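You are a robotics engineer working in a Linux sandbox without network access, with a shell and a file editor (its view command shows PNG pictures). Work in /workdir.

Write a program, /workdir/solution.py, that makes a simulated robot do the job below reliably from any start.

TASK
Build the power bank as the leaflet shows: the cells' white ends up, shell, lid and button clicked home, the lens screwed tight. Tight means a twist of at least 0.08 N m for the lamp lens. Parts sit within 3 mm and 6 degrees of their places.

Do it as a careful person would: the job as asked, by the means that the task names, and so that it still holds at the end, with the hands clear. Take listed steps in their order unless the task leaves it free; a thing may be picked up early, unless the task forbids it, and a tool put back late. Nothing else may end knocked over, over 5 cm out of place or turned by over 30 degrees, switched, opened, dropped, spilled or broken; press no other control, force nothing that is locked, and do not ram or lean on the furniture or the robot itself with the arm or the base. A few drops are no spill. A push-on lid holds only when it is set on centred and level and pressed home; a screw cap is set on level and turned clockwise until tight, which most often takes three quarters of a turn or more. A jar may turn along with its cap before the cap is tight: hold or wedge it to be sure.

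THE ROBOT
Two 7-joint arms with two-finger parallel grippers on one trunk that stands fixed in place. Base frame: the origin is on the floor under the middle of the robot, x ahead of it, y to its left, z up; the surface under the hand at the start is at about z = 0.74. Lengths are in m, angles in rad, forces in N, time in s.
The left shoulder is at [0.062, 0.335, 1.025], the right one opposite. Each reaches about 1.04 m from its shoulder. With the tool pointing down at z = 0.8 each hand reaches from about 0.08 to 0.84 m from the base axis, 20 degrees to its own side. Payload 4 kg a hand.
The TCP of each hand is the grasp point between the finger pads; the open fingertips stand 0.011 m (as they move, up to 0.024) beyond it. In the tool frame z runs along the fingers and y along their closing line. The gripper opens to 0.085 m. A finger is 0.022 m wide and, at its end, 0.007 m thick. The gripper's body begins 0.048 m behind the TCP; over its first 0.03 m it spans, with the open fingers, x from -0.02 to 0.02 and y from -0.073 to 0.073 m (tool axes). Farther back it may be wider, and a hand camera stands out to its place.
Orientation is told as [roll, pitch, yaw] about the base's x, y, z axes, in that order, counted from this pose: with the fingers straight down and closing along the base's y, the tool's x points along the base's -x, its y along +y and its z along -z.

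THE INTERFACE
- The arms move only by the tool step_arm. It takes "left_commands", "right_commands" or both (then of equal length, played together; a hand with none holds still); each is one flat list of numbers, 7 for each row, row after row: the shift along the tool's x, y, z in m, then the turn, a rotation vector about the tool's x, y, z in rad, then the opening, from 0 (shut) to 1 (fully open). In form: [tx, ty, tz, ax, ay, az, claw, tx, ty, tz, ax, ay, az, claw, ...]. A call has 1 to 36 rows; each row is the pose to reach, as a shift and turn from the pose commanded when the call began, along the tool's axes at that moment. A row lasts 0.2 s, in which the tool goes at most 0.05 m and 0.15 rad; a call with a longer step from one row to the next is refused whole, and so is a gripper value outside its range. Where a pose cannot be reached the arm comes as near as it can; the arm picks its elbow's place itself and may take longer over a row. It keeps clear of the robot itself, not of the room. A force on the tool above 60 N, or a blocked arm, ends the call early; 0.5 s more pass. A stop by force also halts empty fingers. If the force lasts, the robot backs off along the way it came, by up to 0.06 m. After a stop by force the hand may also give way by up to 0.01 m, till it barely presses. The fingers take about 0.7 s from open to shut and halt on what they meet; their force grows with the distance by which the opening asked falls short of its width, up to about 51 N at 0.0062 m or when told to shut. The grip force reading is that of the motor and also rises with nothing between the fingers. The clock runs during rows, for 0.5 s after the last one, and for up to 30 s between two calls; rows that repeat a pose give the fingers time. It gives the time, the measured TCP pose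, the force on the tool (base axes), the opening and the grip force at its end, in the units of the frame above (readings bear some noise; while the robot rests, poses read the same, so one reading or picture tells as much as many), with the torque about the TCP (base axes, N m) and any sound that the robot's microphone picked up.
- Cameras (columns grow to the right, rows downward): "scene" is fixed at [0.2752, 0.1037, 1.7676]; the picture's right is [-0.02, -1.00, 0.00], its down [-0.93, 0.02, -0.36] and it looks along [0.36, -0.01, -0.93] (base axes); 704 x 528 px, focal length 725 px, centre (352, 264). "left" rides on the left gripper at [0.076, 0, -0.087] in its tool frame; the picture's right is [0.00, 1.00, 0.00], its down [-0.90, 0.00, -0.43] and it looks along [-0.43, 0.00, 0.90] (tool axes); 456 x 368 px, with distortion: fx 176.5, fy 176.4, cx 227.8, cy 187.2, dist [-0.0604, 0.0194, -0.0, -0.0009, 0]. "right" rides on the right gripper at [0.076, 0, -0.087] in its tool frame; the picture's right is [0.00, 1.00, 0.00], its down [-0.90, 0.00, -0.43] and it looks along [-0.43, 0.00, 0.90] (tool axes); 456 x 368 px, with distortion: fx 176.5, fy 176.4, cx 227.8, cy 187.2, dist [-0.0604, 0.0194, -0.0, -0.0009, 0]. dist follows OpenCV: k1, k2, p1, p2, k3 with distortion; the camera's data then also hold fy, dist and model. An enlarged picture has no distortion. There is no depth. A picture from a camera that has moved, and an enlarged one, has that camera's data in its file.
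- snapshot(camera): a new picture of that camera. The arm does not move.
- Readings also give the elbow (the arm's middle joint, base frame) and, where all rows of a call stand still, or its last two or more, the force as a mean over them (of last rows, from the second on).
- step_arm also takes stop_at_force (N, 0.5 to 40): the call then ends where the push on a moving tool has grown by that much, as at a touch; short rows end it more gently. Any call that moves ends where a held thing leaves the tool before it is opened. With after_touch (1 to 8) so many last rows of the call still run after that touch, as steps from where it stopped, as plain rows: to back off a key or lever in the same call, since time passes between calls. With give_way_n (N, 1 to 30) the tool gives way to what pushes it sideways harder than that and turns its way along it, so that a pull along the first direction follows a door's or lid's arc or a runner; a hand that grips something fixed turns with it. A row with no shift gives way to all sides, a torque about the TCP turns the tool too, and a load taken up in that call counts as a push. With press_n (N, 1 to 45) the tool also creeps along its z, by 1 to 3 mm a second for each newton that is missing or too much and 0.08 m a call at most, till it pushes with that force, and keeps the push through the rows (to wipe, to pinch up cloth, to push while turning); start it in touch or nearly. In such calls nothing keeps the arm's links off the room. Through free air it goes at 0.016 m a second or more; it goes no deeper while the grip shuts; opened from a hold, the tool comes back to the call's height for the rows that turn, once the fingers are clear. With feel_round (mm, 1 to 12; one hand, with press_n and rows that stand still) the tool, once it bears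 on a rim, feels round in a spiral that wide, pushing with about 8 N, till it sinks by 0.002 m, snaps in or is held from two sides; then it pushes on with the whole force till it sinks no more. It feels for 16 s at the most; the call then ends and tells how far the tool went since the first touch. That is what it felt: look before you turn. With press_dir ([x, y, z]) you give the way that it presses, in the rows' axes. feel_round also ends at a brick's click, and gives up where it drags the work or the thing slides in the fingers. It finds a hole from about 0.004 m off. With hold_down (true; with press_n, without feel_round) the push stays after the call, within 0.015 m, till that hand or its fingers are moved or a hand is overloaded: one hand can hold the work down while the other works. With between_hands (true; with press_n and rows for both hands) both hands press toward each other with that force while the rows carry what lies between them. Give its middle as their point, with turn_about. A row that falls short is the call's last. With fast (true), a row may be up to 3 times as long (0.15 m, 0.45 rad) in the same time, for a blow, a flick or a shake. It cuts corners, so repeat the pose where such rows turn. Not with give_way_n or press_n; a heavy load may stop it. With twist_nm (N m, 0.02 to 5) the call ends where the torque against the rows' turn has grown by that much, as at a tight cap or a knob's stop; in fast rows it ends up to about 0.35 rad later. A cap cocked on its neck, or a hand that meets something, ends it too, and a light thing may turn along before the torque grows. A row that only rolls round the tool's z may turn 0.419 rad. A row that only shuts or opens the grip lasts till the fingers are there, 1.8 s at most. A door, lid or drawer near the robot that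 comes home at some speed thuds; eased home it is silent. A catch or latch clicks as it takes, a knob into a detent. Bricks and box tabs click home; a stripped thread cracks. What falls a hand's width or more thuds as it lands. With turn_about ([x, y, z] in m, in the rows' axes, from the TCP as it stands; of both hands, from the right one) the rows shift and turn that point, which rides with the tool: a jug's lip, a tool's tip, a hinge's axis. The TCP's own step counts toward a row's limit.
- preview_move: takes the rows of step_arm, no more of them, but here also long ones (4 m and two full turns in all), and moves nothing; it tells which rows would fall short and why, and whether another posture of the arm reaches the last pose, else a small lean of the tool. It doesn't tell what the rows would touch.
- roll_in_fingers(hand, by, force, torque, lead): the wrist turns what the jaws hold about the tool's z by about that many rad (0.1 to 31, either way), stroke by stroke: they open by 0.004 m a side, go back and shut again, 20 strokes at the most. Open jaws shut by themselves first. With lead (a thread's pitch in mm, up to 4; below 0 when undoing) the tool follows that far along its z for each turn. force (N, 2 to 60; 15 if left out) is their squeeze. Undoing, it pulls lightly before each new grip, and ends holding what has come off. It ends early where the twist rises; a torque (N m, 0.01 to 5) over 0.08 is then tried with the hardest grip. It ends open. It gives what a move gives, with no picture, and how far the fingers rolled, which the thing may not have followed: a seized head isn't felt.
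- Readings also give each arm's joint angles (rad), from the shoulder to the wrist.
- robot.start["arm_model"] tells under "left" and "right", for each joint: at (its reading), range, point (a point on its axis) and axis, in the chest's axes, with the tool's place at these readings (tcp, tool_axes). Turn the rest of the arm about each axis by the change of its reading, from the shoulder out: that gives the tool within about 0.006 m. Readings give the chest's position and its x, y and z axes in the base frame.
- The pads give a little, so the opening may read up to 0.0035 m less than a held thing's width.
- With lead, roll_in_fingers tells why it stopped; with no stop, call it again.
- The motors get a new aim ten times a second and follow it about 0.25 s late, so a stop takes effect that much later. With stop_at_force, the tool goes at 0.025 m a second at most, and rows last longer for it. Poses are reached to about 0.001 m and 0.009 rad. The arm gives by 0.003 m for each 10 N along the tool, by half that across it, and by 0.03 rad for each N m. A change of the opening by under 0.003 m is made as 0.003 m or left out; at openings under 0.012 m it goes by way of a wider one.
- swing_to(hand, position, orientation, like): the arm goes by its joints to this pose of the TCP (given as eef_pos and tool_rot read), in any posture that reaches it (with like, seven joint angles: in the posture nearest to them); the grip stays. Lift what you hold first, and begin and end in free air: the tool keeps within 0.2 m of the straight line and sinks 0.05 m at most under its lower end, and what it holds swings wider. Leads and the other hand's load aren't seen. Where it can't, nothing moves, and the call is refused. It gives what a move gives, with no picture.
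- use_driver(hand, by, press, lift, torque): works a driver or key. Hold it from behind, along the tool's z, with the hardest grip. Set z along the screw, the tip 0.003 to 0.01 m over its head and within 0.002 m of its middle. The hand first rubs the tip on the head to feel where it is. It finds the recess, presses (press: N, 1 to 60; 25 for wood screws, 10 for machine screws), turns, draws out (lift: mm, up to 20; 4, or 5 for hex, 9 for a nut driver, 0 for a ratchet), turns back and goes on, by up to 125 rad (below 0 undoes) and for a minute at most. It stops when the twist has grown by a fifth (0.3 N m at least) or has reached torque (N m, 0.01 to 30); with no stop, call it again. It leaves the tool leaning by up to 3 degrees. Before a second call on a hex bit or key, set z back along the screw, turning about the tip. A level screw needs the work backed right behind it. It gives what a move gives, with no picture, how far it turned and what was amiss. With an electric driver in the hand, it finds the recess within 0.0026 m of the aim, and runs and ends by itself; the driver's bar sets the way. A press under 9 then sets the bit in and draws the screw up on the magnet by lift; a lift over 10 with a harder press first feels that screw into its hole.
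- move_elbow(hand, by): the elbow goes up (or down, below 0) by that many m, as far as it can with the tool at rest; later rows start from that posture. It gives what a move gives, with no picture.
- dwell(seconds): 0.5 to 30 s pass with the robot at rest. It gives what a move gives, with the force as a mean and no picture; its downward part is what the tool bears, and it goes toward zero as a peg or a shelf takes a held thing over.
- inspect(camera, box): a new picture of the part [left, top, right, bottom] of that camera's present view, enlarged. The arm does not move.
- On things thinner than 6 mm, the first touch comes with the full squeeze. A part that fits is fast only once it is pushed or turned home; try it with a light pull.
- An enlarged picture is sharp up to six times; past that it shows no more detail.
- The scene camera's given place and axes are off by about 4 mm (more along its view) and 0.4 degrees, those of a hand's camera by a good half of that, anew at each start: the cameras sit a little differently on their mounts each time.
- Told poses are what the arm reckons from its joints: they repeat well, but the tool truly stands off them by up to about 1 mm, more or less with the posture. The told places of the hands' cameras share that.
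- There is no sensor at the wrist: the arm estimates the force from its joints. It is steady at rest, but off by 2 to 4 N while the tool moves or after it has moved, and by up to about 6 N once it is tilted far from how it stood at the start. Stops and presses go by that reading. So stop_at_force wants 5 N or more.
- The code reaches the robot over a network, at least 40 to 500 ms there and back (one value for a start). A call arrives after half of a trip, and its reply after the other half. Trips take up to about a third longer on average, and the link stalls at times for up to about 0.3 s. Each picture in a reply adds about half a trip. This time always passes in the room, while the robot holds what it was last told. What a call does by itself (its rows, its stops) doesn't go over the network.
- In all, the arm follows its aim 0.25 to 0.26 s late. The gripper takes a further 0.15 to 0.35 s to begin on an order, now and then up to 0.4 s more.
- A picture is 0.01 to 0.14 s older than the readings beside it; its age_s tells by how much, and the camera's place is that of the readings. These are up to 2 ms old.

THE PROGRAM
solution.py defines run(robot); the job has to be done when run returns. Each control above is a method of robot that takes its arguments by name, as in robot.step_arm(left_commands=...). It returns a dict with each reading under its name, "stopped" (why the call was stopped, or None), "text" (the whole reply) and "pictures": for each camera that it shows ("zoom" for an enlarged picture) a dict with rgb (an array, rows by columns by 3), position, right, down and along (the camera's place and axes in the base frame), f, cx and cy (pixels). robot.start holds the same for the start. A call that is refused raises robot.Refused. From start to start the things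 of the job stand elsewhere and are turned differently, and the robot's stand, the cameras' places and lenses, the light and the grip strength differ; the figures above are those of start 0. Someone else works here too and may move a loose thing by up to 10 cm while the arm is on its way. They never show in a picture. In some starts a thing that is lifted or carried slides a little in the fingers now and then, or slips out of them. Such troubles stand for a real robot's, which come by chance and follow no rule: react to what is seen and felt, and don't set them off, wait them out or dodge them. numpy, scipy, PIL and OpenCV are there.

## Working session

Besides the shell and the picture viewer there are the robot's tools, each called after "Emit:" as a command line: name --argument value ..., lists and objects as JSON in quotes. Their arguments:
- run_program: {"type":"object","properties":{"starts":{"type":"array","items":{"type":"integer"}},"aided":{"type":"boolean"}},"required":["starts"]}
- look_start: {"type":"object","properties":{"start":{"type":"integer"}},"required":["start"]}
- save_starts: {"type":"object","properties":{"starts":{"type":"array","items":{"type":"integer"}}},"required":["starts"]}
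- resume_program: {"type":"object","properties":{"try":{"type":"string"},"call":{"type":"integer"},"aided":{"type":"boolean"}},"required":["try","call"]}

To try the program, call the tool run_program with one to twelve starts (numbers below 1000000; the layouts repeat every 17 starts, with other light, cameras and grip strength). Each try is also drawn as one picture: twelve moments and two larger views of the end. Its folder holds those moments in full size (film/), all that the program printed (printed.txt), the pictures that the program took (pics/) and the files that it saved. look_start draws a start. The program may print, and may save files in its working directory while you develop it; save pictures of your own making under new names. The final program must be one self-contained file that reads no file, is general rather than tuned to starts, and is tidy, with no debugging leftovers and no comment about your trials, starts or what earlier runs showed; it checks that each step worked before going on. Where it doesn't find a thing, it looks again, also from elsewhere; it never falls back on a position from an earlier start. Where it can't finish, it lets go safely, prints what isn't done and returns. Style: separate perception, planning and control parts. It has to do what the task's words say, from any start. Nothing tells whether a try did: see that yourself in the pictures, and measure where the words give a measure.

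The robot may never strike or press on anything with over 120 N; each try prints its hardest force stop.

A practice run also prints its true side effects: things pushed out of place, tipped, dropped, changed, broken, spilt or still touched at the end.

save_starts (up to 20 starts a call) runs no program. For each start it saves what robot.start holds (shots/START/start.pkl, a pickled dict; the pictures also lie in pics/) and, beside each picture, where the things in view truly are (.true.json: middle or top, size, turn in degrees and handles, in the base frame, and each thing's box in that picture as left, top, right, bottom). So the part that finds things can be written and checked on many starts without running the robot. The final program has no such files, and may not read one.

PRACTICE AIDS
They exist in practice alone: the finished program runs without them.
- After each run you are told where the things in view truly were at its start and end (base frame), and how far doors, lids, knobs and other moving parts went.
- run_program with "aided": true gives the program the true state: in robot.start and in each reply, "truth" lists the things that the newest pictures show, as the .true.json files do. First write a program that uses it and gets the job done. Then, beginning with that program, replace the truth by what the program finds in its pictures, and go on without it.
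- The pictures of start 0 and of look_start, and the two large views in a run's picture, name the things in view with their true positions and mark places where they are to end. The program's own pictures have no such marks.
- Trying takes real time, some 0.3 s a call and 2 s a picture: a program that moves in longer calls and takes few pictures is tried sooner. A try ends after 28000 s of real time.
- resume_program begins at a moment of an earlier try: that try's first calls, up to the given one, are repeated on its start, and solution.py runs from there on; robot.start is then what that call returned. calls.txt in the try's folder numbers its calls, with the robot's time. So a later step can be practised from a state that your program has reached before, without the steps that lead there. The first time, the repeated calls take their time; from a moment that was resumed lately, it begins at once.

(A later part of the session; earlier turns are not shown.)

```bash
cd /workdir && cat src/g_builder.py
```

```text
class Robot:
    """Both arms at the bench: only one works at a time, and the other is parked."""

    def __init__(self, robot):
        self.arms = {side: Arm(robot, side) for side in Planner.SIDES}
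        self.arm = self.arms["right"]
        self.bench = self.planner = self.load = None

    def set_up(self):
        """Calibrates the cameras, and finds the mat with one hand over each of its ends."""
        views = []
        for left, right in ((0.33, -0.25), (0.20, -0.36), (0.40, -0.10)):
            for arm, y in ((self.arms["right"], right), (self.arms["left"], left))[::1 if right < -0.2 else -1]:
                arm.swing(tool_down([0.5, y, 1.05], np.sign(y) * 90 * DEG))
                if arm.mount is CAMERA_MOUNT:
                    arm.calibrate()
                views.append(arm.look_wide())
                arm.gains = arm.gains * white_balance(views[-1])
            mat = find_mat(views)
            if mat is not None:
                self.bench = Bench(mat)
                self.planner = Planner(self.bench, {side: arm.kinematics for side, arm in self.arms.items()})
                self.use("left")
                return
        raise Trouble("the mat is not to be seen")

    def use(self, side):
        if self.arm.side != side:
            self.park()
            self.arm = self.arms[side]
        return self.arm

    def park(self):
        self.travel(Planner.PARKS[self.arm.side])

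    def travel(self, goal):
        """Takes the working hand and its load to a goal in free air."""
        arm = self.arm
        load = self.load.skin if self.load else np.zeros((0, 3))
        (up, over), roll = self.planner.route(arm.side, arm.pose, arm.joints, goal, max(arm.opening, arm.width), load)
        path = [*arm.line(arm.pose, up), *arm.line(up, over, roll=roll), *arm.line(over, goal, pace=0.7), goal]
        stopped = arm.play(map(arm.kinematics.drawn_in, path))
        miss = difference(arm.pose, arm.kinematics.drawn_in(goal))
        if stopped or np.linalg.norm(miss[:3]) > 5 * MM or np.linalg.norm(miss[3:]) > 3 * DEG:
            raise Trouble(stopped or f"the {arm.side} arm did not get to its goal")

    def go_and_look(self, point, height, bearing, slant):
        """Takes a camera to where it sees a point; tells whether one can get there."""
        viewpoint = self.planner.viewpoint(point, height, bearing, slant, self.arm.side)
        if viewpoint:
            self.use(viewpoint[0]).opening = FULL_OPENING
            self.travel(viewpoint[1])
        return bool(viewpoint)


class Scout:
    """Keeps what is known of the bench up to date."""

    FIRST_STATIONS = [(-300, -30), (-100, -30), (100, -30), (300, -30)]
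    MORE_STATIONS = [(380, -150), (200, -200), (0, -200), (-200, -200), (-380, -150), (-380, 60), (-200, 60), (0, 60), (200, 60), (380, 60)]

    def __init__(self, robot):
        self.robot, self.bench = robot, robot.bench

    def sweep(self, point, radius):
        """Identifies whatever shows round a point and is not known yet; tells whether there was any such thing."""
        arm, bench, found = self.robot.arm, self.bench, False
        view = arm.look(point + box_corners([-radius, -radius, 0], [radius, radius, 0]))
        held = [(view.tool @ self.robot.load.pose, self.robot.load.kind.boxes)] if self.robot.load else []
        masks = colour_masks(view, bench)
        explained = silhouette(view, held + [part.body for part in bench.things()], 6 * MM)
        explained |= np.linalg.norm(view.on_plane(np.indices(view.size).T, MAT_TOP) - point, axis=-1) > 1.5 * radius
        for _ in range(25):
            blob = next_blob(view, masks, explained)
            if blob is None:
                break
            pixels, middle, kinds = blob
            kinds = [kind for kind in kinds if kind is CELL or not any(part.kind is kind for part in bench.built)]
            part = None
            if kinds:
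                spot = view.on_plane(middle, MAT_TOP + 0.02)
                close = arm.look_at(spot, 0.012 + 1.3 * max(kind.radius for kind in kinds))
                part = identify(close, bench, kinds, spot, held + bench.bodies(close))
            if part:
                tell_apart([close], part, bench)
                bench.add(part)
                found = True
            shape = silhouette(view, [part.body] if part else [], 6 * MM)
            explained |= shape if (shape & pixels).sum() > 0.2 * pixels.sum() else shape | pixels
        return found

    def survey(self, stations, done=lambda: False, height=0.39):
        for station in stations:
            if done():
                return
            point = apply(self.bench.mat, np.r_[station, 0] * MM)
            if self.robot.go_and_look(point, height, 90 * DEG * np.sign(station[0] + 1), 8 * DEG):
                self.sweep(point, 0.5 * height)

    def find(self, kind, last_seen=None):
        """The loose parts of a kind. If none is known it is sought, first where it was last seen."""
        def known():
            return [part for part in (self.bench.built if kind is HOLDER else self.bench.loose) if part.kind is kind]
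        if last_seen is not None and self.robot.go_and_look(np.r_[last_seen[:2], MAT_TOP], 0.32, np.pi, 15 * DEG):
            self.sweep(np.r_[last_seen[:2], MAT_TOP], 0.15)
        self.survey(self.FIRST_STATIONS, known)
        self.survey(self.MORE_STATIONS, known, height=0.3)
        if not known():
            raise Trouble(f"no {kind.name} is to be seen")
        return known()

    def check(self, part):
        """Looks closely at a loose part and brings its pose up to date; returns the view, or None if the part is gone."""
        view = self.robot.arm.look_at(part.middle, 0.012 + 1.2 * part.kind.radius)
        seen = identify(view, self.bench, [part.kind], part.middle, self.bench.bodies(view, part))
        if seen is None:
            self.bench.loose.remove(part)
            return None
        seen.pose = aligned(seen, part.pose)
        part.told_apart &= alike(seen, part, 6 * MM, 15 * DEG)
        part.pose = seen.pose
        tell_apart([view], part, self.bench)
        return view

    def examine(self, part):
        """Looks at a part from its sides until it is clear which way round it is."""
        views, facing = [], part.pose[:3, 1 if abs(part.pose[2, 1]) < 0.7 else 0]
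        bearings = np.arctan2(facing[1], facing[0]) + np.array([0, 180, 90, 270]) * DEG
        for bearing in [*sorted(bearings[:2], key=np.cos), *sorted(bearings[2:], key=np.cos)]:
            if not part.told_apart and part in self.bench.loose and self.robot.go_and_look(part.middle, 0.25, bearing, 30 * DEG):
                views += filter(None, [self.check(part)])
        if views:
            tell_apart(views, part, self.bench)

    def check_load(self):
        """Measures how the part sits in the fingers."""
        arm, load = self.robot.arm, self.robot.load
        view = arm.look_at(apply(arm.pose, load.middle), 0.01 + 1.1 * load.kind.radius)
        fit = fit_held(view, replace(load, pose=view.tool @ load.pose))
        if fit.support < 0.45:
            raise Trouble(f"the {load.kind.name} does not show in the fingers")
        load.pose = inverse(view.tool) @ aligned(fit.parts[0], view.tool @ load.pose)

    def check_built(self, part):
        """Measures where a part of the build stands; returns how well it showed."""
        arm, load = self.robot.arm, self.robot.load
        view = arm.look_at(part.middle, 0.008 + 1.1 * part.kind.radius)
        bodies = self.bench.bodies(view, part) + ([(view.tool @ load.pose, load.kind.boxes)] if load else [])
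        return polish(view, part, slack((2, 2, 0.5), (0.3, 0.3, 2)), bodies)


class Builder:
    """Takes the leaflet's steps one by one."""

    SQUEEZE, TRIES, PRESS_FORCES, TIGHT, THREAD_PITCH = 7 * MM, 14, (15, 25, 35, 45), 0.15, 1 * MM

    def __init__(self, robot):
        self.robot, self.bench, self.planner, self.scout = robot, robot.bench, robot.planner, Scout(robot)
        self.missed_at = None

    def install(self, seat):
        for _ in range(self.TRIES):
            try:
                leg = self.reach_for_part(seat)
                if leg and self.carry(leg, seat):
                    break
            except Trouble as trouble:
                print(f"{seat.kind.name}: {trouble}")
                self.recover()
        else:
            raise Trouble(f"the {seat.kind.name} could not be built in")
        self.fasten(seat)

    def reach_for_part(self, seat):
        """Plans the next carry and takes the hand over its part. Returns it if all is still as planned there."""
        last_seen, self.missed_at = self.missed_at, None
        parts = self.scout.find(seat.kind, last_seen)
        if not any(part.told_apart for part in parts):
            self.scout.examine(parts[0])
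            if parts[0] not in self.bench.loose:
                self.missed_at = parts[0].middle
                return None
            parts = parts[:1]
        leg = self.planner.next_leg(parts, seat)
        if leg is None:
            self.bench.loose.clear()
            self.scout.survey(Scout.FIRST_STATIONS)
            raise Trouble("there is no way to take it")
        self.robot.use(leg.side).opening = leg.grip.opening
        self.robot.travel(leg.tool @ make_pose(-Planner.HOVER * Z))
        planned = replace(leg.part)
        if self.scout.check(leg.part) is None:
            self.missed_at = planned.middle
            return None
        crowded = self.scout.sweep(np.r_[leg.part.middle[:2], MAT_TOP], 0.08)
        unchanged = alike(leg.part, planned, 4 * MM, 6 * DEG) and leg.part.told_apart >= leg.to_seat
        return leg if unchanged and not crowded else None

    def carry(self, leg, seat):
        """Makes one carry; tells whether it put the part in its seat."""
        self.take(leg)
        try:
            self.put_in(leg, seat) if leg.to_seat else self.set_down(leg, leg.goal)
        except Trouble:
            if self.holding(leg.grip):
                self.set_down(leg, leg.part.pose @ leg.spin, unseen=True)
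            else:
                self.missed_at = self.robot.arm.pose[:3, 3]
            raise
        return leg.to_seat

    def holding(self, grip):
        return self.robot.load is not None and -4.5 * MM < self.robot.arm.width - grip.width < 2.5 * MM

    def take(self, leg):
        arm, name = self.robot.arm, leg.part.kind.name
        arm.move(leg.tool @ make_pose((5 * MM - Planner.HOVER) * Z))
        arm.feel_to(leg.tool, speed=0.025)
        if np.linalg.norm(difference(arm.pose, leg.tool)[:3]) > 2.5 * MM:
            raise Trouble(f"the fingers met something on their way to the {name}")
        arm.set_opening(leg.grip.width - self.SQUEEZE)
        self.robot.load = Part(leg.part.kind, inverse(leg.grip.tool), leg.part.told_apart)
        self.bench.loose.remove(leg.part)
        if not self.holding(leg.grip) or arm.move(shifted(arm.pose, 0.02 * Z), pace=0.3):
            self.missed_at = leg.part.middle
            raise Trouble(f"the fingers did not get hold of the {name}")

    def let_go(self, gap):
        arm = self.robot.arm
        arm.set_opening(gap)
        self.robot.load = None
        arm.move(arm.kinematics.drawn_in(arm.pose @ make_pose(-Planner.HOVER * Z)), pace=0.4)

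    def set_down(self, leg, goal, unseen=False):
        """Stands the load on the bench."""
        arm, load = self.robot.arm, self.robot.load
        self.robot.travel(shifted(goal @ inverse(load.pose), 0.06 * Z))
        if not unseen:
            if self.scout.sweep(np.r_[apply(goal, load.kind.middle)[:2], MAT_TOP], 0.08):
                raise Trouble("something has come to where it was to be set down")
            self.scout.check_load()
        tool = goal @ inverse(load.pose)
        arm.move(shifted(tool, 0.02 * Z), pace=0.4)
        arm.feel_to(shifted(tool, -1.5 * MM * Z))
        arm.move(shifted(arm.pose, 1 * MM * Z))
        self.let_go(leg.grip.opening)
        self.bench.add(replace(load, pose=goal))

    def put_in(self, leg, seat):
        """Lowers the load into its seat, and lets go of it there."""
        arm, load, base = self.robot.arm, self.robot.load, self.bench.built_in(seat.base)
        spin = inverse(seat.on(base.pose)) @ leg.goal
        rise = (self.bench.top_of_build() - leg.goal[2, 3] + 10 * MM) * Z
        for attempt in range(3):
            self.robot.travel(self.planner.look_past_load(arm.side, shifted(seat.on(base.pose) @ spin @ inverse(load.pose), rise)))
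            self.measure_base(base)
            goal = seat.on(base.pose) @ spin
            arm.move(shifted(goal @ inverse(load.pose), rise + 8 * MM * Z), pace=0.5)
            self.scout.check_load()
            tool = goal @ inverse(load.pose)
            if angle_between(tool[:3, 2], -Z) > 8 * DEG:
                raise Trouble("it has swung in the fingers")
            arm.move(shifted(tool, rise), pace=0.3)
            snaps = arm.snaps
            arm.feel_to(shifted(tool, (seat.rest - 1.5 * MM) * Z))
            if not self.holding(leg.grip):
                raise Trouble("it has slipped out of the fingers")
            if arm.pose[2, 3] - tool[2, 3] < seat.rest + 1.8 * MM:
                break
            arm.move(shifted(arm.pose, rise[2] * Z - (arm.pose - tool)[2, 3] * Z), pace=0.3)
        else:
            raise Trouble("it does not go into its seat")
        self.snapped = arm.snaps > snaps
        self.bench.built.append(Part(seat.kind, seat.on(base.pose)))
        if seat.kind is LENS:
            self.robot.load = None
        else:
            self.let_go(leg.grip.width + 8 * MM)

    def measure_base(self, base):
        """Brings the build's pose up to date from the part that the next one goes on."""
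        fit = self.scout.check_built(base)
        if fit.support < 0.45:
            raise Trouble(f"the {base.kind.name} does not show where it was")
        level = make_pose([*fit.pose[:2, 3], base.pose[2, 3]], turn(np.arctan2(fit.pose[1, 0], fit.pose[0, 0]) * Z))
        motion = level @ inverse(base.pose)
        for part in self.bench.built:
            part.pose = motion @ part.pose

    def fasten(self, seat):
        part = self.bench.built[-1]
        if seat.kind is LENS:
            self.screw_tight(part)
        elif seat.press_gap is not None and not self.snapped:
            self.press_home(part, seat.press_gap)
        fit = self.scout.check_built(part)
        if fit.support < 0.4 or not alike(fit.parts[0], part, 3 * MM, 6 * DEG):
            print(f"the {seat.kind.name} does not show in its place")

    def press_home(self, part, gap):
        """Presses on a part's top with the fingertips, harder and harder, until it clicks."""
        arm = self.robot.arm
        top = part.pose[2, 3] + (14.7 * MM if part.kind is LID else part.kind.high[2])
        tool = tool_down([*part.pose[:2, 3], top + fingertip(gap)], np.arctan2(arm.pose[1, 1], arm.pose[0, 1]) - 90 * DEG)
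        snaps = arm.snaps
        arm.set_opening(gap)
        arm.move(shifted(tool, 8 * MM * Z), pace=0.4)
        arm.feel_to(shifted(tool, -2 * MM * Z))
        for force in self.PRESS_FORCES:
            if arm.snaps == snaps:
                arm.press(force)
        arm.move(shifted(tool, Planner.HOVER * Z), pace=0.4)
        arm.opening = FULL_OPENING
        if arm.snaps == snaps:
            raise Trouble(f"the {part.kind.name} did not click")

    def screw_tight(self, part):
        arm = self.robot.arm
        for _ in range(3):
            stopped = arm.screw(16, self.TIGHT, self.THREAD_PITCH)
            if stopped and "torque" in stopped:
                break
        self.let_go(arm.width)

    def recover(self):
        """Opens the fingers a little and backs off."""
        arm = self.robot.arm
        self.let_go(arm.width + 8 * MM)


def run(robot):
    robot, steps = Robot(robot), list(STEPS)
    try:
        robot.set_up()
        builder = Builder(robot)
        builder.scout.survey(Scout.FIRST_STATIONS)
        builder.scout.find(HOLDER)
        while steps:
            builder.install(steps[0])
            steps.pop(0)
    except Trouble as trouble:
        print(f"Stopped: {trouble}. Not done: {', '.join(seat.kind.name for seat in steps)}.")
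    if robot.planner:
        robot.park()
```

```bash
cd /workdir && cat src/c_vision.py
```

```text
# ======================================================================================== perception: fitting shapes

class View:
    """An enlarged (so undistorted) picture, with the poses of its camera and of the gripper in front of it."""

    def __init__(self, picture, camera, tool, opening, gains):
        self.rgb = np.minimum(np.float32(picture["rgb"]) * np.float32(gains), 255)
        self.focal = picture["f"]
        self.centre = np.array([picture["cx"], picture["cy"]]) - 0.5
        self.size = np.array(self.rgb.shape[1::-1])
        self.camera, self.tool, self.eye = camera, tool, camera[:3, 3]
        self.fingers = tool, np.r_[finger_boxes(opening), PALM_BOXES[:1]] + np.array([[-MM], [MM]])
        self._channels = {}

    def project(self, points):
        local = (points - self.eye) @ self.camera[:3, :3]
        return self.focal * local[..., :2] / np.maximum(local[..., 2:], 1e-3) + self.centre

    def rays(self, pixels):
        """Directions through pixels, of unit length along the camera's axis."""
        flat = (np.asarray(pixels, float) - self.centre) / self.focal
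        return np.concatenate([flat, np.ones_like(flat[..., :1])], -1) @ self.camera[:3, :3].T

    def on_plane(self, pixels, height):
        rays = self.rays(pixels)
        return self.eye + rays * (height - self.eye[2]) / np.minimum(rays[..., 2:], -1e-3)

    def scale(self, point):
        """Pixels per metre at a point."""
        return self.focal / max((point - self.eye) @ self.camera[:3, 2], 1e-3)

    def shows(self, points, bodies):
        """Which points are in the picture and not behind any of the bodies, each a pose with boxes."""
        pixels = self.project(points)
        shown = ((pixels >= 3) & (pixels <= self.size - 4)).all(-1)
        for pose, boxes in bodies:
            eye, rays = (self.eye - pose[:3, 3]) @ pose[:3, :3], (points - self.eye) @ pose[:3, :3] + 1e-12
            crossings = (boxes[:, :, None] - eye) / rays
            enter, leave = crossings.min(1).max(-1), crossings.max(1).min(-1)
            shown &= ~((enter < leave) & (enter < 0.995) & (leave > 0)).any(0)
        return shown

    def channel(self, name):
        if name not in self._channels:
            plain = self.rgb if CHANNELS[name] is None else self.rgb @ np.float32(CHANNELS[name])
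            self._channels[name] = cv2.GaussianBlur(plain, (0, 0), 0.9)
        return self._channels[name]

    def sample(self, name, pixels):
        where = np.float32(pixels).reshape(len(pixels), -1, 2)
        values = cv2.remap(self.channel(name), where, None, cv2.INTER_LINEAR, borderMode=cv2.BORDER_REPLICATE)
        return values.reshape(*pixels.shape[:-1], -1)


@dataclass
class Outline:
    """Points on the outlines of some patches, with their outward directions and the lengths they stand for."""
    patches: list
    patch: np.ndarray
    points: np.ndarray
    outward: np.ndarray
    length: np.ndarray

    def only(self, mask):
        return Outline(self.patches, self.patch[mask], self.points[mask], self.outward[mask], self.length[mask])

    def by_channel(self):
        names = np.array([patch.channel for patch in self.patches])[self.patch]
        return [(name, names == name) for name in np.unique(names)]

    def weights(self):
        """Each point's share of a score, in which small patches count for more than their length."""
        totals = np.bincount(self.patch, self.length)
        return self.length / np.sqrt(np.maximum(totals, 30))[self.patch]


def outline(view, patches, pose, spacing=5.0):
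    pieces = [(np.zeros(0, int), np.zeros((0, 3)), np.zeros((0, 2)), np.zeros(0))]
    for index, patch in enumerate(patches):
        corners = apply(pose, patch.points)
        if patch.normal is not None:
            if not patch.facing[0] <= pose[:3, :3] @ patch.normal @ unit(view.eye - corners.mean(0)) <= patch.facing[1]:
                continue
        pixels = view.project(corners)
        first = cv2.convexHull(np.float32(pixels), returnPoints=False).ravel()
        second = np.r_[first[1:], first[:1]]
        along = pixels[second] - pixels[first]
        lengths = np.maximum(np.linalg.norm(along, axis=1), 1e-9)
        counts = np.clip((lengths / spacing).astype(int), 1, 100)
        side = np.repeat(np.arange(len(first)), counts)
        share = ((np.arange(len(side)) - (np.cumsum(counts) - counts)[side] + 0.5) / counts[side])[:, None]
        pieces.append((np.full(len(side), index), corners[first[side]] * (1 - share) + corners[second[side]] * share,
                       (along[:, ::-1] * [1, -1] / lengths[:, None])[side], (lengths / counts)[side]))
    return Outline(patches, *(np.concatenate(column) for column in zip(*pieces)))


def visible_outline(view, group, bodies):
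    """The outlines of a group of parts, less what they hide of each other and what the bodies hide."""
    patches, pieces = [], []
    for part in group:
        piece = outline(view, part.kind.patches, part.pose)
        piece = piece.only(view.shows(piece.points, bodies + [other.body for other in group if other is not part]))
        pieces.append((piece.patch + len(patches), piece.points, piece.outward, piece.length))
        patches = patches + part.kind.patches
    return Outline(patches, *(np.concatenate(column) for column in zip(*pieces)))


def find_edges(view, model, reach):
    """Searches across an outline for the step down of each patch's channel: its distance outward, and its steepness."""
    steps = np.arange(-reach - 2, reach + 3)
    across, along = model.outward[:, None, None], model.outward[:, None, None, ::-1] * [1, -1]
    where = view.project(model.points)[:, None, None] + steps[:, None, None] * across + np.array([[-2.0], [0], [2]]) * along
    slope = np.zeros((len(where), len(steps) - 2))
    for name, mask in model.by_channel():
        profile = view.sample(name, where[mask]).mean(2)
        drop = (profile[:, :-2] - profile[:, 2:]) / 2
        slope[mask] = np.sqrt((drop ** 2).mean(-1)) if name == "any" else drop[..., 0]
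    inner = slope[:, 1:-1]
    peaks = np.where((inner >= slope[:, :-2]) & (inner >= slope[:, 2:]), np.maximum(inner, 0), 0)
    best = np.argmax(np.sqrt(peaks) * np.exp(-0.5 * (steps[2:-2] / reach) ** 2), axis=1)
    rows = np.arange(len(where))
    before, peak, after = slope[rows, best], slope[rows, best + 1], slope[rows, best + 2]
    fraction = np.clip(0.5 * (after - before) / np.maximum(2 * peak - before - after, 1e-6), -0.5, 0.5)
    return steps[2:-2][best] + fraction, np.clip((peaks[rows, best] - 0.6) / 1.5, 0, 1)


@dataclass
class Fit:
    """Parts moved to suit a picture, the share of their outline that lies on edges, and how much outline was judged."""
    parts: list
    support: float = 0.0
    extent: float = 0.0

    @property
    def pose(self):
        return self.parts[0].pose

    @property
    def evidence(self):
        return (self.support - 0.4) * self.extent


def slack(shift, angle):
    """Expected errors along three axes and about them, from mm and degrees."""
    return np.r_[np.broadcast_to(shift, 3) * MM, np.broadcast_to(angle, 3) * DEG]


def refine(view, group, spread, bodies, axes=np.eye(3), reaches=(9, 7, 5, 4, 3, 3)):
    """Moves a rigid group of parts onto the picture's edges. The spread is the slack along the axes."""
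    pivot, moved = group[0].middle, np.zeros(6)
    bodies = [body for body in bodies if body is view.fingers or np.linalg.norm((body[0][:3, 3] - pivot)[:2]) < 0.2]
    for count, reach in enumerate((*reaches, 3)):
        model = visible_outline(view, group, bodies)
        if count >= len(reaches) - 3:
            model = model.only(np.array([patch.exact for patch in model.patches])[model.patch])
        if model.length.sum() < 40:
            return Fit(group)
        offsets, strength = find_edges(view, model, reach)
        if count == len(reaches):
            break
        local = (model.points - view.eye) @ view.camera[:3, :3]
        slopes = np.c_[model.outward, -(model.outward * local[:, :2]).sum(1) / local[:, 2]] * view.focal / local[:, 2:]
        slopes = slopes @ view.camera[:3, :3].T
        jacobian = np.c_[slopes @ axes, np.cross(model.points - pivot, slopes) @ axes] * spread
        step = np.zeros(6)
        for width in (reach / 2, reach / 4, reach / 6):
            weights = strength * model.length / 5 / (1 + ((offsets - jacobian @ step) / width) ** 2) ** 2
            step = np.linalg.solve(jacobian.T * weights @ jacobian + np.eye(6), jacobian.T * weights @ offsets - moved)
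        moved += step
        shift, rotation = axes @ (step * spread)[:3], turn(axes @ (step * spread)[3:])
        motion = make_pose(pivot + shift - rotation @ pivot, rotation)
        group, pivot = [replace(part, pose=motion @ part.pose) for part in group], pivot + shift
    weights = model.weights()
    return Fit(group, weights @ (strength * np.exp(-(offsets / 1.6) ** 4)) / weights.sum(), weights.sum())


def polish(view, part, spread, bodies, axes=np.eye(3)):
    """Refines a part and, where it then fits poorly, tries again from round about: it may have caught on the wrong edges."""
    fit = refine(view, [part], spread, bodies, axes)
    if fit.support > 0.8:
        return fit
    starts = [replace(part, pose=shifted(fit.pose, view.camera[:3, :3] @ aside)) for aside in circle(3, 0, count=6)]
    others = [refine(view, [start], spread, bodies, axes, reaches=(3, 3, 3)) for start in starts]
    best = max(others, key=lambda other: other.support)
    return best if best.support > fit.support + 0.08 else fit


class EdgeMaps:
    """A shrunk picture's edge strength for each channel and each of 16 directions, padded for searching."""

    def __init__(self, view, shrink, margin):
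        self.view, self.shrink, self.margin, self._maps = view, shrink, margin, {}

    def windows(self, name):
        if name not in self._maps:
            small = cv2.resize(self.view.channel(name), None, fx=1 / self.shrink, fy=1 / self.shrink, interpolation=cv2.INTER_AREA)
            down, right = np.gradient(cv2.GaussianBlur(small, (0, 0), 0.8).reshape(*small.shape[:2], -1), axis=(0, 1))
            angles = np.arange(16)[:, None, None, None] * np.pi / 8
            drops = -(np.cos(angles) * right + np.sin(angles) * down)
            drops = np.sqrt((drops ** 2).mean(-1)) if name == "any" else drops[..., 0]
            strength = (drops - 0.7 * np.abs(np.roll(drops, 4, 0))) / (np.hypot(drops, np.roll(drops, 4, 0)) + 3)
            padded = np.pad(np.float32(strength.clip(-0.3, 1)), [(0, 0), *[(2 * self.margin, 2 * self.margin)] * 2])
            self._maps[name] = np.lib.stride_tricks.sliding_window_view(padded, [2 * self.margin + 1] * 2, axis=(1, 2))
        return self._maps[name]

    def best_shift(self, model):
        """The score of an outline at its best place within the margin, and the shift to there in pixels."""
        scores, weights = np.zeros([2 * self.margin + 1] * 2), np.float32(model.weights())
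        direction = np.round(np.arctan2(model.outward[:, 1], model.outward[:, 0]) * 8 / np.pi).astype(int) % 16
        pixels = np.round((self.view.project(model.points) + 0.5) / self.shrink - 0.5).astype(int) + self.margin
        for name, mask in model.by_channel():
            windows = self.windows(name)
            mask = mask & ((pixels >= 0) & (pixels < windows.shape[2:0:-1])).all(1)
            scores += np.tensordot(weights[mask], windows[direction[mask], pixels[mask, 1], pixels[mask, 0]], 1)
        row, column = np.unravel_index(scores.argmax(), scores.shape)
        return scores.max() / max(weights.sum(), 1e-6), (np.array([column, row]) - self.margin) * self.shrink


def search(view, guesses, radius, normal=Z, tries=3):
    """Slides guessed parts by up to a radius in a plane; returns the few that then lie best on the picture's edges."""
    middle, kind = guesses[0].middle, guesses[0].kind
    shrink = max(1.0, min(kind.radius / 22, kind.detail) * view.scale(middle), radius * view.scale(middle) / 40)
    maps = EdgeMaps(view, shrink, int(radius * view.scale(middle) / shrink) + 1)
    ranked = []
    for guess in guesses:
        score, shift = maps.best_shift(outline(view, kind.patches, guess.pose, 3 * shrink))
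        ray = view.rays(view.project(guess.middle) + shift)
        place = view.eye + ray * ((guess.middle - view.eye) @ normal) / (ray @ normal)
        ranked.append((score, replace(guess, pose=shifted(guess.pose, place - guess.middle))))
    best = []
    for _, guess in sorted(ranked, key=lambda entry: -entry[0]):
        if len(best) < tries and not any(alike(guess, other, 4 * MM, 20 * DEG) for other in best):
            best.append(guess)
    return best


def misfit(part, pose):
    """How far a part is from a pose, in metres and radians, allowing for its symmetry."""
    relative = inverse(pose) @ part.pose
    angle = angle_between(relative[:3, 2], Z)
    if not part.kind.round:
        roll = tilt_and_roll(np.eye(4), relative)[1]
        angle = np.hypot(angle, wrap(roll * part.kind.symmetry) / part.kind.symmetry)
    return np.linalg.norm(apply(relative, part.kind.middle) - part.kind.middle), angle


def alike(part, other, distance, angle):
    return all(np.less(misfit(part, other.pose), (distance, angle)))


def look_alikes(part):
    return [part.pose, *(part.pose @ part.kind.turned(twin) for twin in part.kind.twins)]


def aligned(part, pose):
    """Of the poses in which a part looks as it does, the one that is turned least from a given pose."""
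    poses = [twin @ spin for twin in look_alikes(part) for spin in part.kind.spins]
    best = max(poses, key=lambda other: np.trace(other[:3, :3].T @ pose[:3, :3]))
    return best @ make_pose(rotation=turn(tilt_and_roll(best, pose)[1] * Z)) if part.kind.round else best


def mark_contrast(view, kind, pose, bodies):
    """How clearly a part's mark shows where this pose has it, in units of what is needed; NaN where it is out of sight."""
    mark = kind.mark
    on, off = apply(pose, mark.on), apply(pose, mark.off)
    sight = (view.eye - on) / np.linalg.norm(view.eye - on, axis=1, keepdims=True)
    seen = (((mark.normals @ pose[:3, :3].T) * sight).sum(1) > 0.22) & view.shows(on, bodies) & view.shows(off, bodies)
    if seen.mean() < 0.12:
        return np.nan
    on, off = view.project(on[seen]), view.project(off[seen])
    step = view.sample(mark.channel, on).mean() - view.sample(mark.channel, off).mean()
    return float(step / (view.sample("bright", off).mean() + 10) / mark.contrast)


def tell_apart(views, part, bench):
    """Turns a part to the look-alike pose in which its mark shows; failing that, to one in which the mark is hidden."""
    if part.kind.mark is None:
        part.told_apart = True
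        return
    poses = look_alikes(part)
    contrasts = np.array([[mark_contrast(view, part.kind, pose, bench.bodies(view, part)) for view in views] for pose in poses])
    clearest = np.nan_to_num(contrasts).max(1)
    if clearest.max() > 1:
        part.pose, part.told_apart = poses[clearest.argmax()], True
    elif not part.told_apart:
        part.pose = poses[np.isnan(contrasts).all(1).argmax()]


def fit_held(view, guess):
    """Fits the part between the fingers, in which it may have slid or swung."""
    axes, spread = view.tool[:3, :3], slack((2, 0.7, 2), (1.5, 5, 1.5))
    fits = [refine(view, [guess], spread, [view.fingers], axes)]
    if fits[0].support < 0.85:
        sight = unit(guess.middle - view.eye)
        held = inverse(view.tool) @ guess.pose
        guesses = [replace(guess, pose=shifted(view.tool @ make_pose(0.015 * Z, turn(swing * Y)) @ make_pose(-0.015 * Z) @ held, depth * sight))
                   for swing in np.arange(-24, 25, 4) * DEG for depth in np.arange(-6, 16, 3) * MM]
        fits += [polish(view, start, spread, [view.fingers], axes) for start in search(view, guesses, 10 * MM, sight, tries=4)]
    return max(fits, key=lambda fit: fit.support + 0.06 * (fit is fits[0]))


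def calibrate(view, opening):
    """The camera's true pose on the tool, from where it sees its own fingers; None if it does not."""
    pads = Kind("pads", finger_boxes(opening)[2:4], pad_faces(opening), detail=0.6 * MM)
    along, fits = view.camera[:3, 2], []
    for depth in np.linspace(-12, 12, 9) * MM:
        guess = search(view, [Part(pads, shifted(view.tool, depth * along))], 8 * MM, along)
        fits.append(refine(view, guess, slack(3, 0.5), []))
    best = max(fits, key=lambda fit: fit.support)
    return inverse(best.pose) @ view.camera if best.support > 0.65 else None
```

```bash
cd /workdir && cat src/c_worldfind.py; cat dev/trace.py; cat tmp/tr.sh; ls runs
```

```text
# ======================================================================================== perception: finding things

class Bench:
    """What is known to be where: the mat, the loose parts, the parts built in, and fixtures."""

    def __init__(self, mat):
        self.mat = mat
        self.leaflet = mat @ make_pose(LEAFLET_FOOT * Y, turn(-LEAFLET_LEAN * X)), LEAFLET
        self.loose, self.built, self.fixtures = [], [], []

    def things(self, *but):
        return [part for part in self.loose + self.built + self.fixtures if part not in but]

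    def bodies(self, view, *but):
        """Everything that can hide a part in a view."""
        return [view.fingers, *(part.body for part in self.things(*but))]

    def built_in(self, kind):
        return next(part for part in self.built if part.kind is kind)

    def top_of_build(self):
        return max(part.skin[:, 2].max() for part in self.built)

    def add(self, part):
        """Notes a part that was found, in place of what was thought to be there or to be it."""
        if part.kind is HOLDER:
            if not self.built:
                yaw = np.arctan2(*aligned(part, self.mat)[1::-1, 0])
                self.built.append(Part(HOLDER, make_pose([*part.pose[:2, 3], MAT_TOP], turn(yaw * Z))))
            return
        self.loose = [other for other in self.loose if np.linalg.norm(other.middle - part.middle) > 15 * MM
                      and (other.kind is not part.kind or part.kind is CELL)] + [part]
        if part.kind is BOARD and part.pose[2, 3] > self.floor(part.middle) + BOARD.stand / 2 and not self.fixtures:
            self.fixtures.append(Part(STAND, part.pose))

    def within_mat(self, points):
        """How far points are inside the mat's edge, seen from above."""
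        return (MAT.high[:2] - np.abs(apply(inverse(self.mat), points)[..., :2])).min(-1)

    def floor(self, points, doubt=0.0):
        return np.where(self.within_mat(points) > -doubt, MAT_TOP, TABLE)

    def settled(self, part, eye):
        """The part moved along the line of sight just so far that it can be touching the floor."""
        skin, sight = part.skin, part.middle - eye
        gaps = [(skin[:, 2] - self.floor(skin, doubt)).min() for doubt in (4 * MM, -4 * MM)]
        return replace(part, pose=shifted(part.pose, -np.clip(0, gaps[0] - part.kind.stand, gaps[1]) * sight / sight[2]))

    def in_work_area(self, points):
        local = apply(inverse(self.mat), points)[..., :2]
        return ((local > WORK_AREA[0]) & (local < WORK_AREA[1])).all(-1)

    def on_edge(self, part):
        """Whether a part is at the mat's edge, where it may lean."""
        skin = part.skin
        inside = self.within_mat(skin[skin[:, 2] < skin[:, 2].min() + 8 * MM])
        return inside.min() < 4 * MM and inside.max() > -4 * MM


def colour_logs(view, blur):
    return np.log(cv2.GaussianBlur(view.rgb, (0, 0), blur) + 4).transpose(2, 0, 1)


def mat_pixels(view):
    """Columns and rows of the largest green area."""
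    red, green, blue = colour_logs(view, 1.0)
    mask = np.uint8((green - red > 0.17) & (green - blue > 0.02) & (view.rgb[..., 1] > 40))
    count, labels, stats, _ = cv2.connectedComponentsWithStats(cv2.morphologyEx(mask, cv2.MORPH_OPEN, np.ones((3, 3))))
    return np.argwhere(labels == (1 + stats[1:, cv2.CC_STAT_AREA].argmax() if count > 1 else -1))[:, ::-1]


def white_balance(view):
    """Gains that give the mat its own colour; even ones if too little of it shows."""
    columns, rows = mat_pixels(view).T
    if len(rows) < 1500:
        return np.ones(3)
    gains = MAT_COLOUR / np.median(view.rgb[rows, columns], axis=0)
    return gains / gains.mean()


def find_mat(views):
    """The mat's pose from views that between them show all its edges; None if they do not."""
    points = np.concatenate([np.zeros((0, 3)), *(view.on_plane(mat_pixels(view), MAT_TOP) for view in views)])
    if len(points) == 0:
        return None
    corners = cv2.boxPoints(cv2.minAreaRect(np.float32(points[:, :2])))
    short, long = sorted(np.diff(corners[:3], axis=0), key=np.linalg.norm)
    if np.abs(np.linalg.norm([long, short], axis=1) - 2 * MAT.high[:2]).max() > 25 * MM:
        return None
    along = long * -np.sign(long[1])
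    return make_pose([*corners.mean(0), MAT_TOP], turn(np.arctan2(along[1], along[0]) * Z))


def silhouette(view, bodies, margin=0.0):
    mask = np.zeros(view.size[::-1], np.uint8)
    for pose, boxes in bodies:
        for low, high in boxes:
            corners = apply(pose, box_corners(low - margin, high + margin))
            if ((corners - view.eye) @ view.camera[:3, 2]).max() > 0:
                cv2.fillConvexPoly(mask, cv2.convexHull(np.int32(view.project(corners).clip(-9000, 9000))), 1)
    return mask > 0


def background(level, mask, blur):
    """The smooth brightness of the surface that fills most of a mask."""
    usual = np.float32(mask & (np.abs(level - np.median(level[mask] if mask.any() else 0)) < 0.25))
    return cv2.GaussianBlur(level * usual, (0, 0), blur) / (cv2.GaussianBlur(usual, (0, 0), blur) + 1e-9)


def colour_masks(view, bench):
    """Where on the bench a view shows each of the colours that parts have."""
    floor = view.on_plane(np.indices(view.size).T, MAT_TOP)
    scale = view.scale(view.on_plane(view.size / 2, MAT_TOP))
    red, green, blue = logs = colour_logs(view, 0.7 * MM * scale)
    level, inside = logs.mean(0), bench.within_mat(floor)
    usable = bench.in_work_area(floor) & ~silhouette(view, [view.fingers, bench.leaflet])
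    on_mat = inside > 6 * MM
    contrast = level - np.where(on_mat, background(level, usable & on_mat, 0.02 * scale),
                                background(level, usable & (inside < -6 * MM), 0.02 * scale))
    purple, warm = (blue - green > 0.22) & (red - green > 0.03), (red - green > 0.33) & (red - blue > 0.4)
    plain = (green - red < 0.15) & ~purple & ~warm
    masks = {"purple": (purple, 2), "warm": (warm, 3), "dark": (plain & (contrast < np.where(on_mat, 0.1, -0.5)), 5),
             "pale": (plain & (contrast > np.where(on_mat, 0.4, 0.1)), 3)}
    return {colour: cv2.morphologyEx(np.uint8(mask & usable), cv2.MORPH_OPEN, np.ones([int(grain * MM * scale) | 1] * 2)) > 0
            for colour, (mask, grain) in masks.items()}


def next_blob(view, masks, explained):
    """The most telling patch of colour not yet explained: its mask, its middle, and the kinds large enough to be it."""
    least = {"purple": 25, "warm": 40, "dark": 500, "pale": 40}
    for colour, mask in masks.items():
        count, labels, stats, centres = cv2.connectedComponentsWithStats(np.uint8(mask & ~explained))
        if count > 1:
            best = 1 + stats[1:, cv2.CC_STAT_AREA].argmax()
            area = stats[best, cv2.CC_STAT_AREA] / view.scale(view.on_plane(centres[best], MAT_TOP + 0.02)) ** 2
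            if area > least[colour] * MM ** 2:
                return labels == best, centres[best], [kind for kind in KINDS_BY_COLOUR[colour] if area < 6 * kind.radius ** 2]
    return None


def resting_guesses(view, bench, kind, pixel):
    """A part with its middle at a pixel, in every way that it can rest."""
    guesses = []
    for top in kind.tops:
        upright = abs(top[2]) > 0.5
        span = 2 * np.pi if kind is LID else 0 if upright and kind.round else np.pi / 2 if kind is BUTTON else np.pi
        for raised in {0.0, kind.stand}:
            height = kind.resting(top, 0, np.zeros(3))[2] @ np.r_[kind.middle, 1] + raised
            floor = float(bench.floor(view.on_plane(pixel, MAT_TOP + height)))
            point = np.r_[view.on_plane(pixel, floor + height)[:2], floor + raised]
            guesses += [Part(kind, kind.resting(top, yaw, point)) for yaw in np.arange(0, span + 1e-3, 6 * DEG)]
    return guesses


def fit_loose(view, bench, guess, bodies):
    """Fits a part that lies flat or, at the mat's edge or where that explains the picture better, leans."""
    flat = polish(view, guess, slack((4, 4, 0.7), (0.2, 0.2, 8)), bodies)
    on_edge = bench.on_edge(flat.parts[0])
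    if flat.support < 0.2 or not on_edge and flat.support > 0.7:
        return flat
    leaning = flat
    for height in (3, 1, 0.5):
        leaning = refine(view, [bench.settled(leaning.parts[0], view.eye)], slack((3, 3, height), 6), bodies, reaches=(6, 4, 3))
    return leaning if leaning.support > flat.support + (0.03 if on_edge else 0.15) else flat


def identify(view, bench, kinds, point, bodies):
    """The part of one of these kinds that best explains the picture round a point, if any does."""
    fits = [fit_loose(view, bench, guess, bodies) for kind in kinds
            for guess in search(view, resting_guesses(view, bench, kind, view.project(point)), 8 * MM + 0.45 * kind.radius)]
    best = max(fits, key=lambda fit: fit.evidence, default=Fit([]))
    return best.parts[0] if best.support > 0.5 else None
# ---- dev tracing hooks
import pickle as _pk, time as _time, os as _os, sys as _sys, traceback as _tb
np.set_printoptions(suppress=True,precision=1,linewidth=200,legacy='1.25')
_LOG=open('trace.txt','w'); _N=[0]; _T=[0.0]; _TRUTH={}; _CALLS=[0]; _REC=[]
def _log(*a): print('%4d %5.0f'%(_CALLS[0],_T[0]),*a,file=_LOG,flush=True)
_print=print
def print(*a,**k):
    if 'file' not in k: _log('PRINT',*a); _print('#%d'%_CALLS[0],*[str(x)[:150] for x in a])
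    else: _print(*a,**k)
class _Spy:
    def __init__(s,r): s.r=r; s.start=r.start; s.Refused=r.Refused
    def __getattr__(s,n):
        f=getattr(s.r,n)
        def g(**k):
            r=f(**k); _CALLS[0]+=1; _T[0]=r.get('time',_T[0]); s.last=r
            if 'truth' in r: _TRUTH['now']=r['truth']
            t=r.get('text','')
            if r.get('stopped') or 'heard' in t: _log('    reply',n,(r.get('stopped') or '')[:170],[l for l in t.split('\n') if 'heard' in l])
            if n=='roll_in_fingers': _log('    rolled',r.get('fingers rolled'),r.get('strokes'),r.get('left_eef_pos'),r.get('right_eef_pos'))
            return r
        return g
def _save(view,parts,bodies,tag,**extra):
    _N[0]+=1
    _REC.append(dict(n=_N[0],tag=tag,jpg=cv2.imencode('.png',view.rgb.astype(np.uint8))[1],f=view.focal,c=view.centre,camera=view.camera,tool=view.tool,fingers=view.fingers,parts=[(p.kind.name,p.pose) for p in parts],bodies=bodies,truth=_TRUTH.get('now'),**extra))
    return '<%d>'%_N[0]
def _err(p):
    ts=[t for t in _TRUTH.get('now') or [] if p.kind.name in t['name'] and (p.kind is not CELL or 'lith' in t['name'])]
    if not ts: return ''
    t=min(ts,key=lambda t:np.linalg.norm(p.middle-t['centre'])); return 'err%s tilt %s'%((p.middle-t['centre'])*1e3,t['tilt'])
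def _d(p): return '%s %s t%.0f'%(p.kind.name,p.middle*1e3,angle_between(p.pose[:3,2],Z)/DEG)
_U=np.r_[[MM]*3,[DEG]*3]
_identify=identify
def identify(view,bench,kinds,point,bodies):
    p=_identify(view,bench,kinds,point,bodies)
    s=refine(view,[p],_U*1e-3,bodies,reaches=(3,3,3)).support if p else 0
    _log('  identify',_save(view,[p] if p else [],bodies,'identify',kinds=[k.name for k in kinds],point=point,mat=bench.mat),*((_d(p),'s%.2f'%s,_err(p)) if p else ('none',[k.name for k in kinds],point*1e3))); return p
_masks=colour_masks
def colour_masks(view,bench):
    _log('  sweep',_save(view,bench.things(),[view.fingers],'sweep',mat=bench.mat)); return _masks(view,bench)
_fit_held=fit_held
def fit_held(view,guess):
    f=_fit_held(view,guess); T=inverse(view.tool); a=T@guess.pose; b=T@aligned(f.parts[0],guess.pose)
    _log('  held',_save(view,f.parts,[view.fingers],'held',guess=guess.pose),guess.kind.name,'s%.2f'%f.support,(apply(b,guess.kind.middle)-apply(a,guess.kind.middle))*1e3,turn_vector(b[:3,:3]@a[:3,:3].T)/DEG,_err(f.parts[0])); return f
_cb=Scout.check_built
def check_built(self,part):
    global polish
    keep=polish; got=[]
    def spy(view,p,spread,bodies,*a): got.append((view,bodies)); return keep(view,p,spread,bodies,*a)
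    polish=spy
    try: f=_cb(self,part)
    finally: polish=keep
    _log('  built',_save(got[0][0],f.parts,got[0][1],'built',guess=part.pose),part.kind.name,'s%.2f e%.0f'%(f.support,f.extent),difference(part.pose,f.pose)/_U,_err(f.parts[0])); return f
Scout.check_built=check_built
def _wrap(cls,name,after):
    f=getattr(cls,name)
    def g(self,*a,**k):
        t0=_time.process_time(); r=f(self,*a,**k); m=after(self,r,_time.process_time()-t0,*a,**k)
        if m: _log(*m)
        return r
    setattr(cls,name,g)
_tl=lambda T:round(angle_between(T[:3,2],-Z)/DEG)
_wrap(Planner,'next_leg',lambda s,l,dt,parts,seat:('LEG',_d(l.part),l.side,'w%.0f'%(l.grip.width*1e3),'%d>%d'%(_tl(l.tool),_tl(l.goal@l.grip.tool)),'seat' if l.to_seat else apply(l.goal,l.part.kind.middle)*1e3,'c%.1f %.1fs'%(l.cost,dt)) if l else('NO LEG',))
_wrap(Arm,'feel_to',lambda s,r,dt,goal,**k:('  feel',s.side[0],'left',(s.pose[:3,3]-goal[:3,3])*1e3,'F',np.array(s.robot.last[s.side+'_force']),'w%.1f'%(s.width*1e3),'q',s.joints))
_wrap(Arm,'press',lambda s,r,dt,force,**k:('  press',force,s.pose[:3,3]*1e3,'F',np.array(s.robot.last[s.side+'_force']),'w%.1f'%(s.width*1e3)))
_wrap(Builder,'take',lambda s,r,dt,leg:('  took w%.1f'%(s.robot.arm.width*1e3),))
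_wrap(Builder,'install',lambda s,r,dt,seat:('INSTALLED',seat.kind.name))
_wrap(Scout,'examine',lambda s,r,dt,p:('  examined',_d(p),p.told_apart))
_wrap(Arm,'calibrate',lambda s,r,dt:('cal',difference(CAMERA_MOUNT,s.mount)/_U))
_run=run
def run(robot):
    try: _run(_Spy(robot))
    except Exception: _log(_tb.format_exc()); _print(_tb.format_exc()[-900:])
    finally: _pk.dump(_REC,open('rec.pkl','wb')); _print('calls',_CALLS[0],'sim %.0f cpu %.0f'%(_T[0],_time.process_time()))
#!/bin/bash
# tr.sh RUN from to  (call numbers)
awk -v a=$2 -v b=$3 '$1>=a && $1<=b' /workdir/runs/$1/trace.txt | grep -v ' sweep <' | sed 's/; the commanded pose is now the measured one//; s/  */ /g' | cut -c1-150
002_start0
003_start0
004_start8
005_start8
006_start13
007_start13
008_start13
009_start13
010_start13
011_start17
011_start19
011_start20
012_start21
012_start22
012_start23
012_start25
012_start26
012_start27
012_start28
012_start29
012_start31
012_start32
013_start13
014_start0
014_start11
014_start2
014_start3
014_start4
014_start6
```

```bash
cd /workdir && ls runs/014_start6 runs/014_start6/film && grep -n "blocked\|LEG\|PRINT" runs/014_start6/trace.txt | cut -c1-220 | tail -30; echo; grep -n "blocked\|LEG\|PRINT" runs/014_start11/trace.txt | cut -c1-220 | tail -30; head -5 runs/014_start6/calls.txt | cut -c1-300
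```

```text
runs/014_start6:
calls.txt
film
film.png
pics
printed.txt
rec.pkl
solution.py
trace.txt

runs/014_start6/film:
00_0s.png
01_24s.png
02_64s.png
03_92s.png
04_127s.png
05_189s.png
06_240s.png
07_343s.png
08_424s.png
09_526s.png
10_726s.png
11_784s.png
201: 329   749     reply step_arm stopped in row 4 (right hand): the arm was blocked; the commanded pose is now the measured one []
202: 329   749 PRINT shell: stopped in row 4 (right hand): the arm was blocked; the commanded pose is now the measured one
203: 331   752     reply step_arm stopped in row 3 (right hand): the arm was blocked; the commanded pose is now the measured one []
204: 331   752 LEG shell [609.1 -69.7 783. ] t0 left w56 0>0 seat c0.1 0.2s
205: 332   754     reply step_arm stopped in row 4 (right hand): the arm was blocked; the commanded pose is now the measured one []
206: 332   754 PRINT shell: stopped in row 4 (right hand): the arm was blocked; the commanded pose is now the measured one
207: 334   757     reply step_arm stopped in row 3 (right hand): the arm was blocked (upper arm on something outside); the commanded pose is now the measured one []
208: 334   757 LEG shell [609.1 -69.7 783. ] t0 left w56 0>0 seat c0.1 0.2s
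209: 335   759     reply step_arm stopped in row 4 (right hand): the arm was blocked; the commanded pose is now the measured one []
210: 335   759 PRINT shell: stopped in row 4 (right hand): the arm was blocked; the commanded pose is now the measured one
211: 337   762     reply step_arm stopped in row 3 (right hand): the arm was blocked (upper arm on something outside); the commanded pose is now the measured one []
212: 337   762 LEG shell [609.1 -69.7 783. ] t0 left w56 0>0 seat c0.1 0.2s
213: 338   764     reply step_arm stopped in row 4 (right hand): the arm was blocked (upper arm on something outside); the commanded pose is now the measured one []
214: 338   764 PRINT shell: stopped in row 4 (right hand): the arm was blocked (upper arm on something outside); the commanded pose is now the measured one
215: 340   767     reply step_arm stopped in row 3 (right hand): the arm was blocked (upper arm on something outside); the commanded pose is now the measured one []
216: 340   767 LEG shell [609.1 -69.7 783. ] t0 left w56 0>0 seat c0.1 0.1s
217: 341   769     reply step_arm stopped in row 4 (right hand): the arm was blocked; the commanded pose is now the measured one []
218: 341   769 PRINT shell: stopped in row 4 (right hand): the arm was blocked; the commanded pose is now the measured one
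219: 343   772     reply step_arm stopped in row 3 (right hand): the arm was blocked; the commanded pose is now the measured one []
220: 343   772 LEG shell [609.1 -69.7 783. ] t0 left w56 0>0 seat c0.1 0.2s
221: 344   774     reply step_arm stopped in row 4 (right hand): the arm was blocked (upper arm on something outside); the commanded pose is now the measured one []
222: 344   774 PRINT shell: stopped in row 4 (right hand): the arm was blocked (upper arm on something outside); the commanded pose is now the measured one
223: 346   778     reply step_arm stopped in row 3 (right hand): the arm was blocked (upper arm on something outside); the commanded pose is now the measured one []
224: 346   778 LEG shell [609.1 -69.7 783. ] t0 left w56 0>0 seat c0.1 0.1s
225: 347   780     reply step_arm stopped in row 4 (right hand): the arm was blocked (upper arm on something outside); the commanded pose is now the measured one []
226: 347   780 PRINT shell: stopped in row 4 (right hand): the arm was blocked (upper arm on something outside); the commanded pose is now the measured one
227: 349   782     reply step_arm stopped in row 4 (right hand): the arm was blocked (upper arm on something outside); the commanded pose is now the measured one []
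228: 349   782 PRINT Stopped: the shell could not be built in. Not done: shell, lid, lens, button.
229: 350   784     reply step_arm stopped in row 4 (right hand): the arm was blocked; the commanded pose is now the measured one []
242:<run_path>.Trouble: stopped in row 4 (right hand): the arm was blocked; the commanded pose is now the measured one

183: 301   636     reply step_arm stopped in row 5 (right hand): the arm was blocked; the commanded pose is now the measured one []
184: 301   636 LEG shell [608.4 -71.7 774. ] t90 right w2 45>45 [608.4 -71.7 783. ] c2.8 1.2s
185: 302   640     reply step_arm stopped in row 5 (right hand): the arm was blocked (upper arm on something outside); the commanded pose is now the measured one []
186: 302   640 PRINT shell: stopped in row 5 (right hand): the arm was blocked (upper arm on something outside); the commanded pose is now the measured one
187: 304   643     reply step_arm stopped in row 5 (right hand): the arm was blocked (upper arm on something outside); the commanded pose is now the measured one []
188: 304   643 LEG shell [608.4 -71.7 774. ] t90 right w2 45>45 [608.4 -71.7 783. ] c2.8 2.0s
189: 305   647     reply step_arm stopped in row 5 (right hand): the arm was blocked; the commanded pose is now the measured one []
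190: 305   647 PRINT shell: stopped in row 5 (right hand): the arm was blocked; the commanded pose is now the measured one
191: 307   651 LEG shell [608.4 -71.7 774. ] t90 right w2 45>45 [608.4 -71.7 783. ] c2.8 1.2s
192: 308   655     reply step_arm stopped in row 5 (right hand): the arm was blocked (upper arm on something outside); the commanded pose is now the measured one []
193: 308   655 PRINT shell: stopped in row 5 (right hand): the arm was blocked (upper arm on something outside); the commanded pose is now the measured one
194: 310   659 LEG shell [608.4 -71.7 774. ] t90 right w2 45>45 [608.4 -71.7 783. ] c2.8 1.2s
195: 311   662     reply step_arm stopped in row 5 (right hand): the arm was blocked; the commanded pose is now the measured one []
196: 311   662 PRINT shell: stopped in row 5 (right hand): the arm was blocked; the commanded pose is now the measured one
197: 313   665 LEG shell [608.4 -71.7 774. ] t90 right w2 45>45 [608.4 -71.7 783. ] c2.8 1.5s
198: 314   670     reply step_arm stopped in row 5 (right hand): the arm was blocked (upper arm on something outside); the commanded pose is now the measured one []
199: 314   670 PRINT shell: stopped in row 5 (right hand): the arm was blocked (upper arm on something outside); the commanded pose is now the measured one
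200: 316   673 LEG shell [608.4 -71.7 774. ] t90 right w2 45>45 [608.4 -71.7 783. ] c2.8 1.6s
201: 317   678     reply step_arm stopped in row 6 (right hand): the arm was blocked (upper arm on something outside); the commanded pose is now the measured one []
202: 317   678 PRINT shell: stopped in row 6 (right hand): the arm was blocked (upper arm on something outside); the commanded pose is now the measured one
203: 319   682 LEG shell [608.4 -71.7 774. ] t90 right w2 45>45 [608.4 -71.7 783. ] c2.8 1.6s
204: 320   686     reply step_arm stopped in row 6 (right hand): the arm was blocked; the commanded pose is now the measured one []
205: 320   686 PRINT shell: stopped in row 6 (right hand): the arm was blocked; the commanded pose is now the measured one
206: 322   689 LEG shell [608.4 -71.7 774. ] t90 right w2 45>45 [608.4 -71.7 783. ] c2.8 1.2s
207: 323   694     reply step_arm stopped in row 6 (right hand): the arm was blocked (upper arm on something outside); the commanded pose is now the measured one []
208: 323   694 PRINT shell: stopped in row 6 (right hand): the arm was blocked (upper arm on something outside); the commanded pose is now the measured one
209: 325   697 LEG shell [608.4 -71.7 774. ] t90 right w2 45>45 [608.4 -71.7 783. ] c2.8 1.6s
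210: 326   702     reply step_arm stopped in row 6 (right hand): the arm was blocked (upper arm on something outside); the commanded pose is now the measured one []
211: 326   702 PRINT shell: stopped in row 6 (right hand): the arm was blocked (upper arm on something outside); the commanded pose is now the measured one
212: 328   705 PRINT Stopped: the shell could not be built in. Not done: shell, lid, lens, button.
1 4.1 s swing_to
2 5.8 s step_arm
3 6.4 s inspect
4 7.3 s inspect
5 11.4 s swing_to
```

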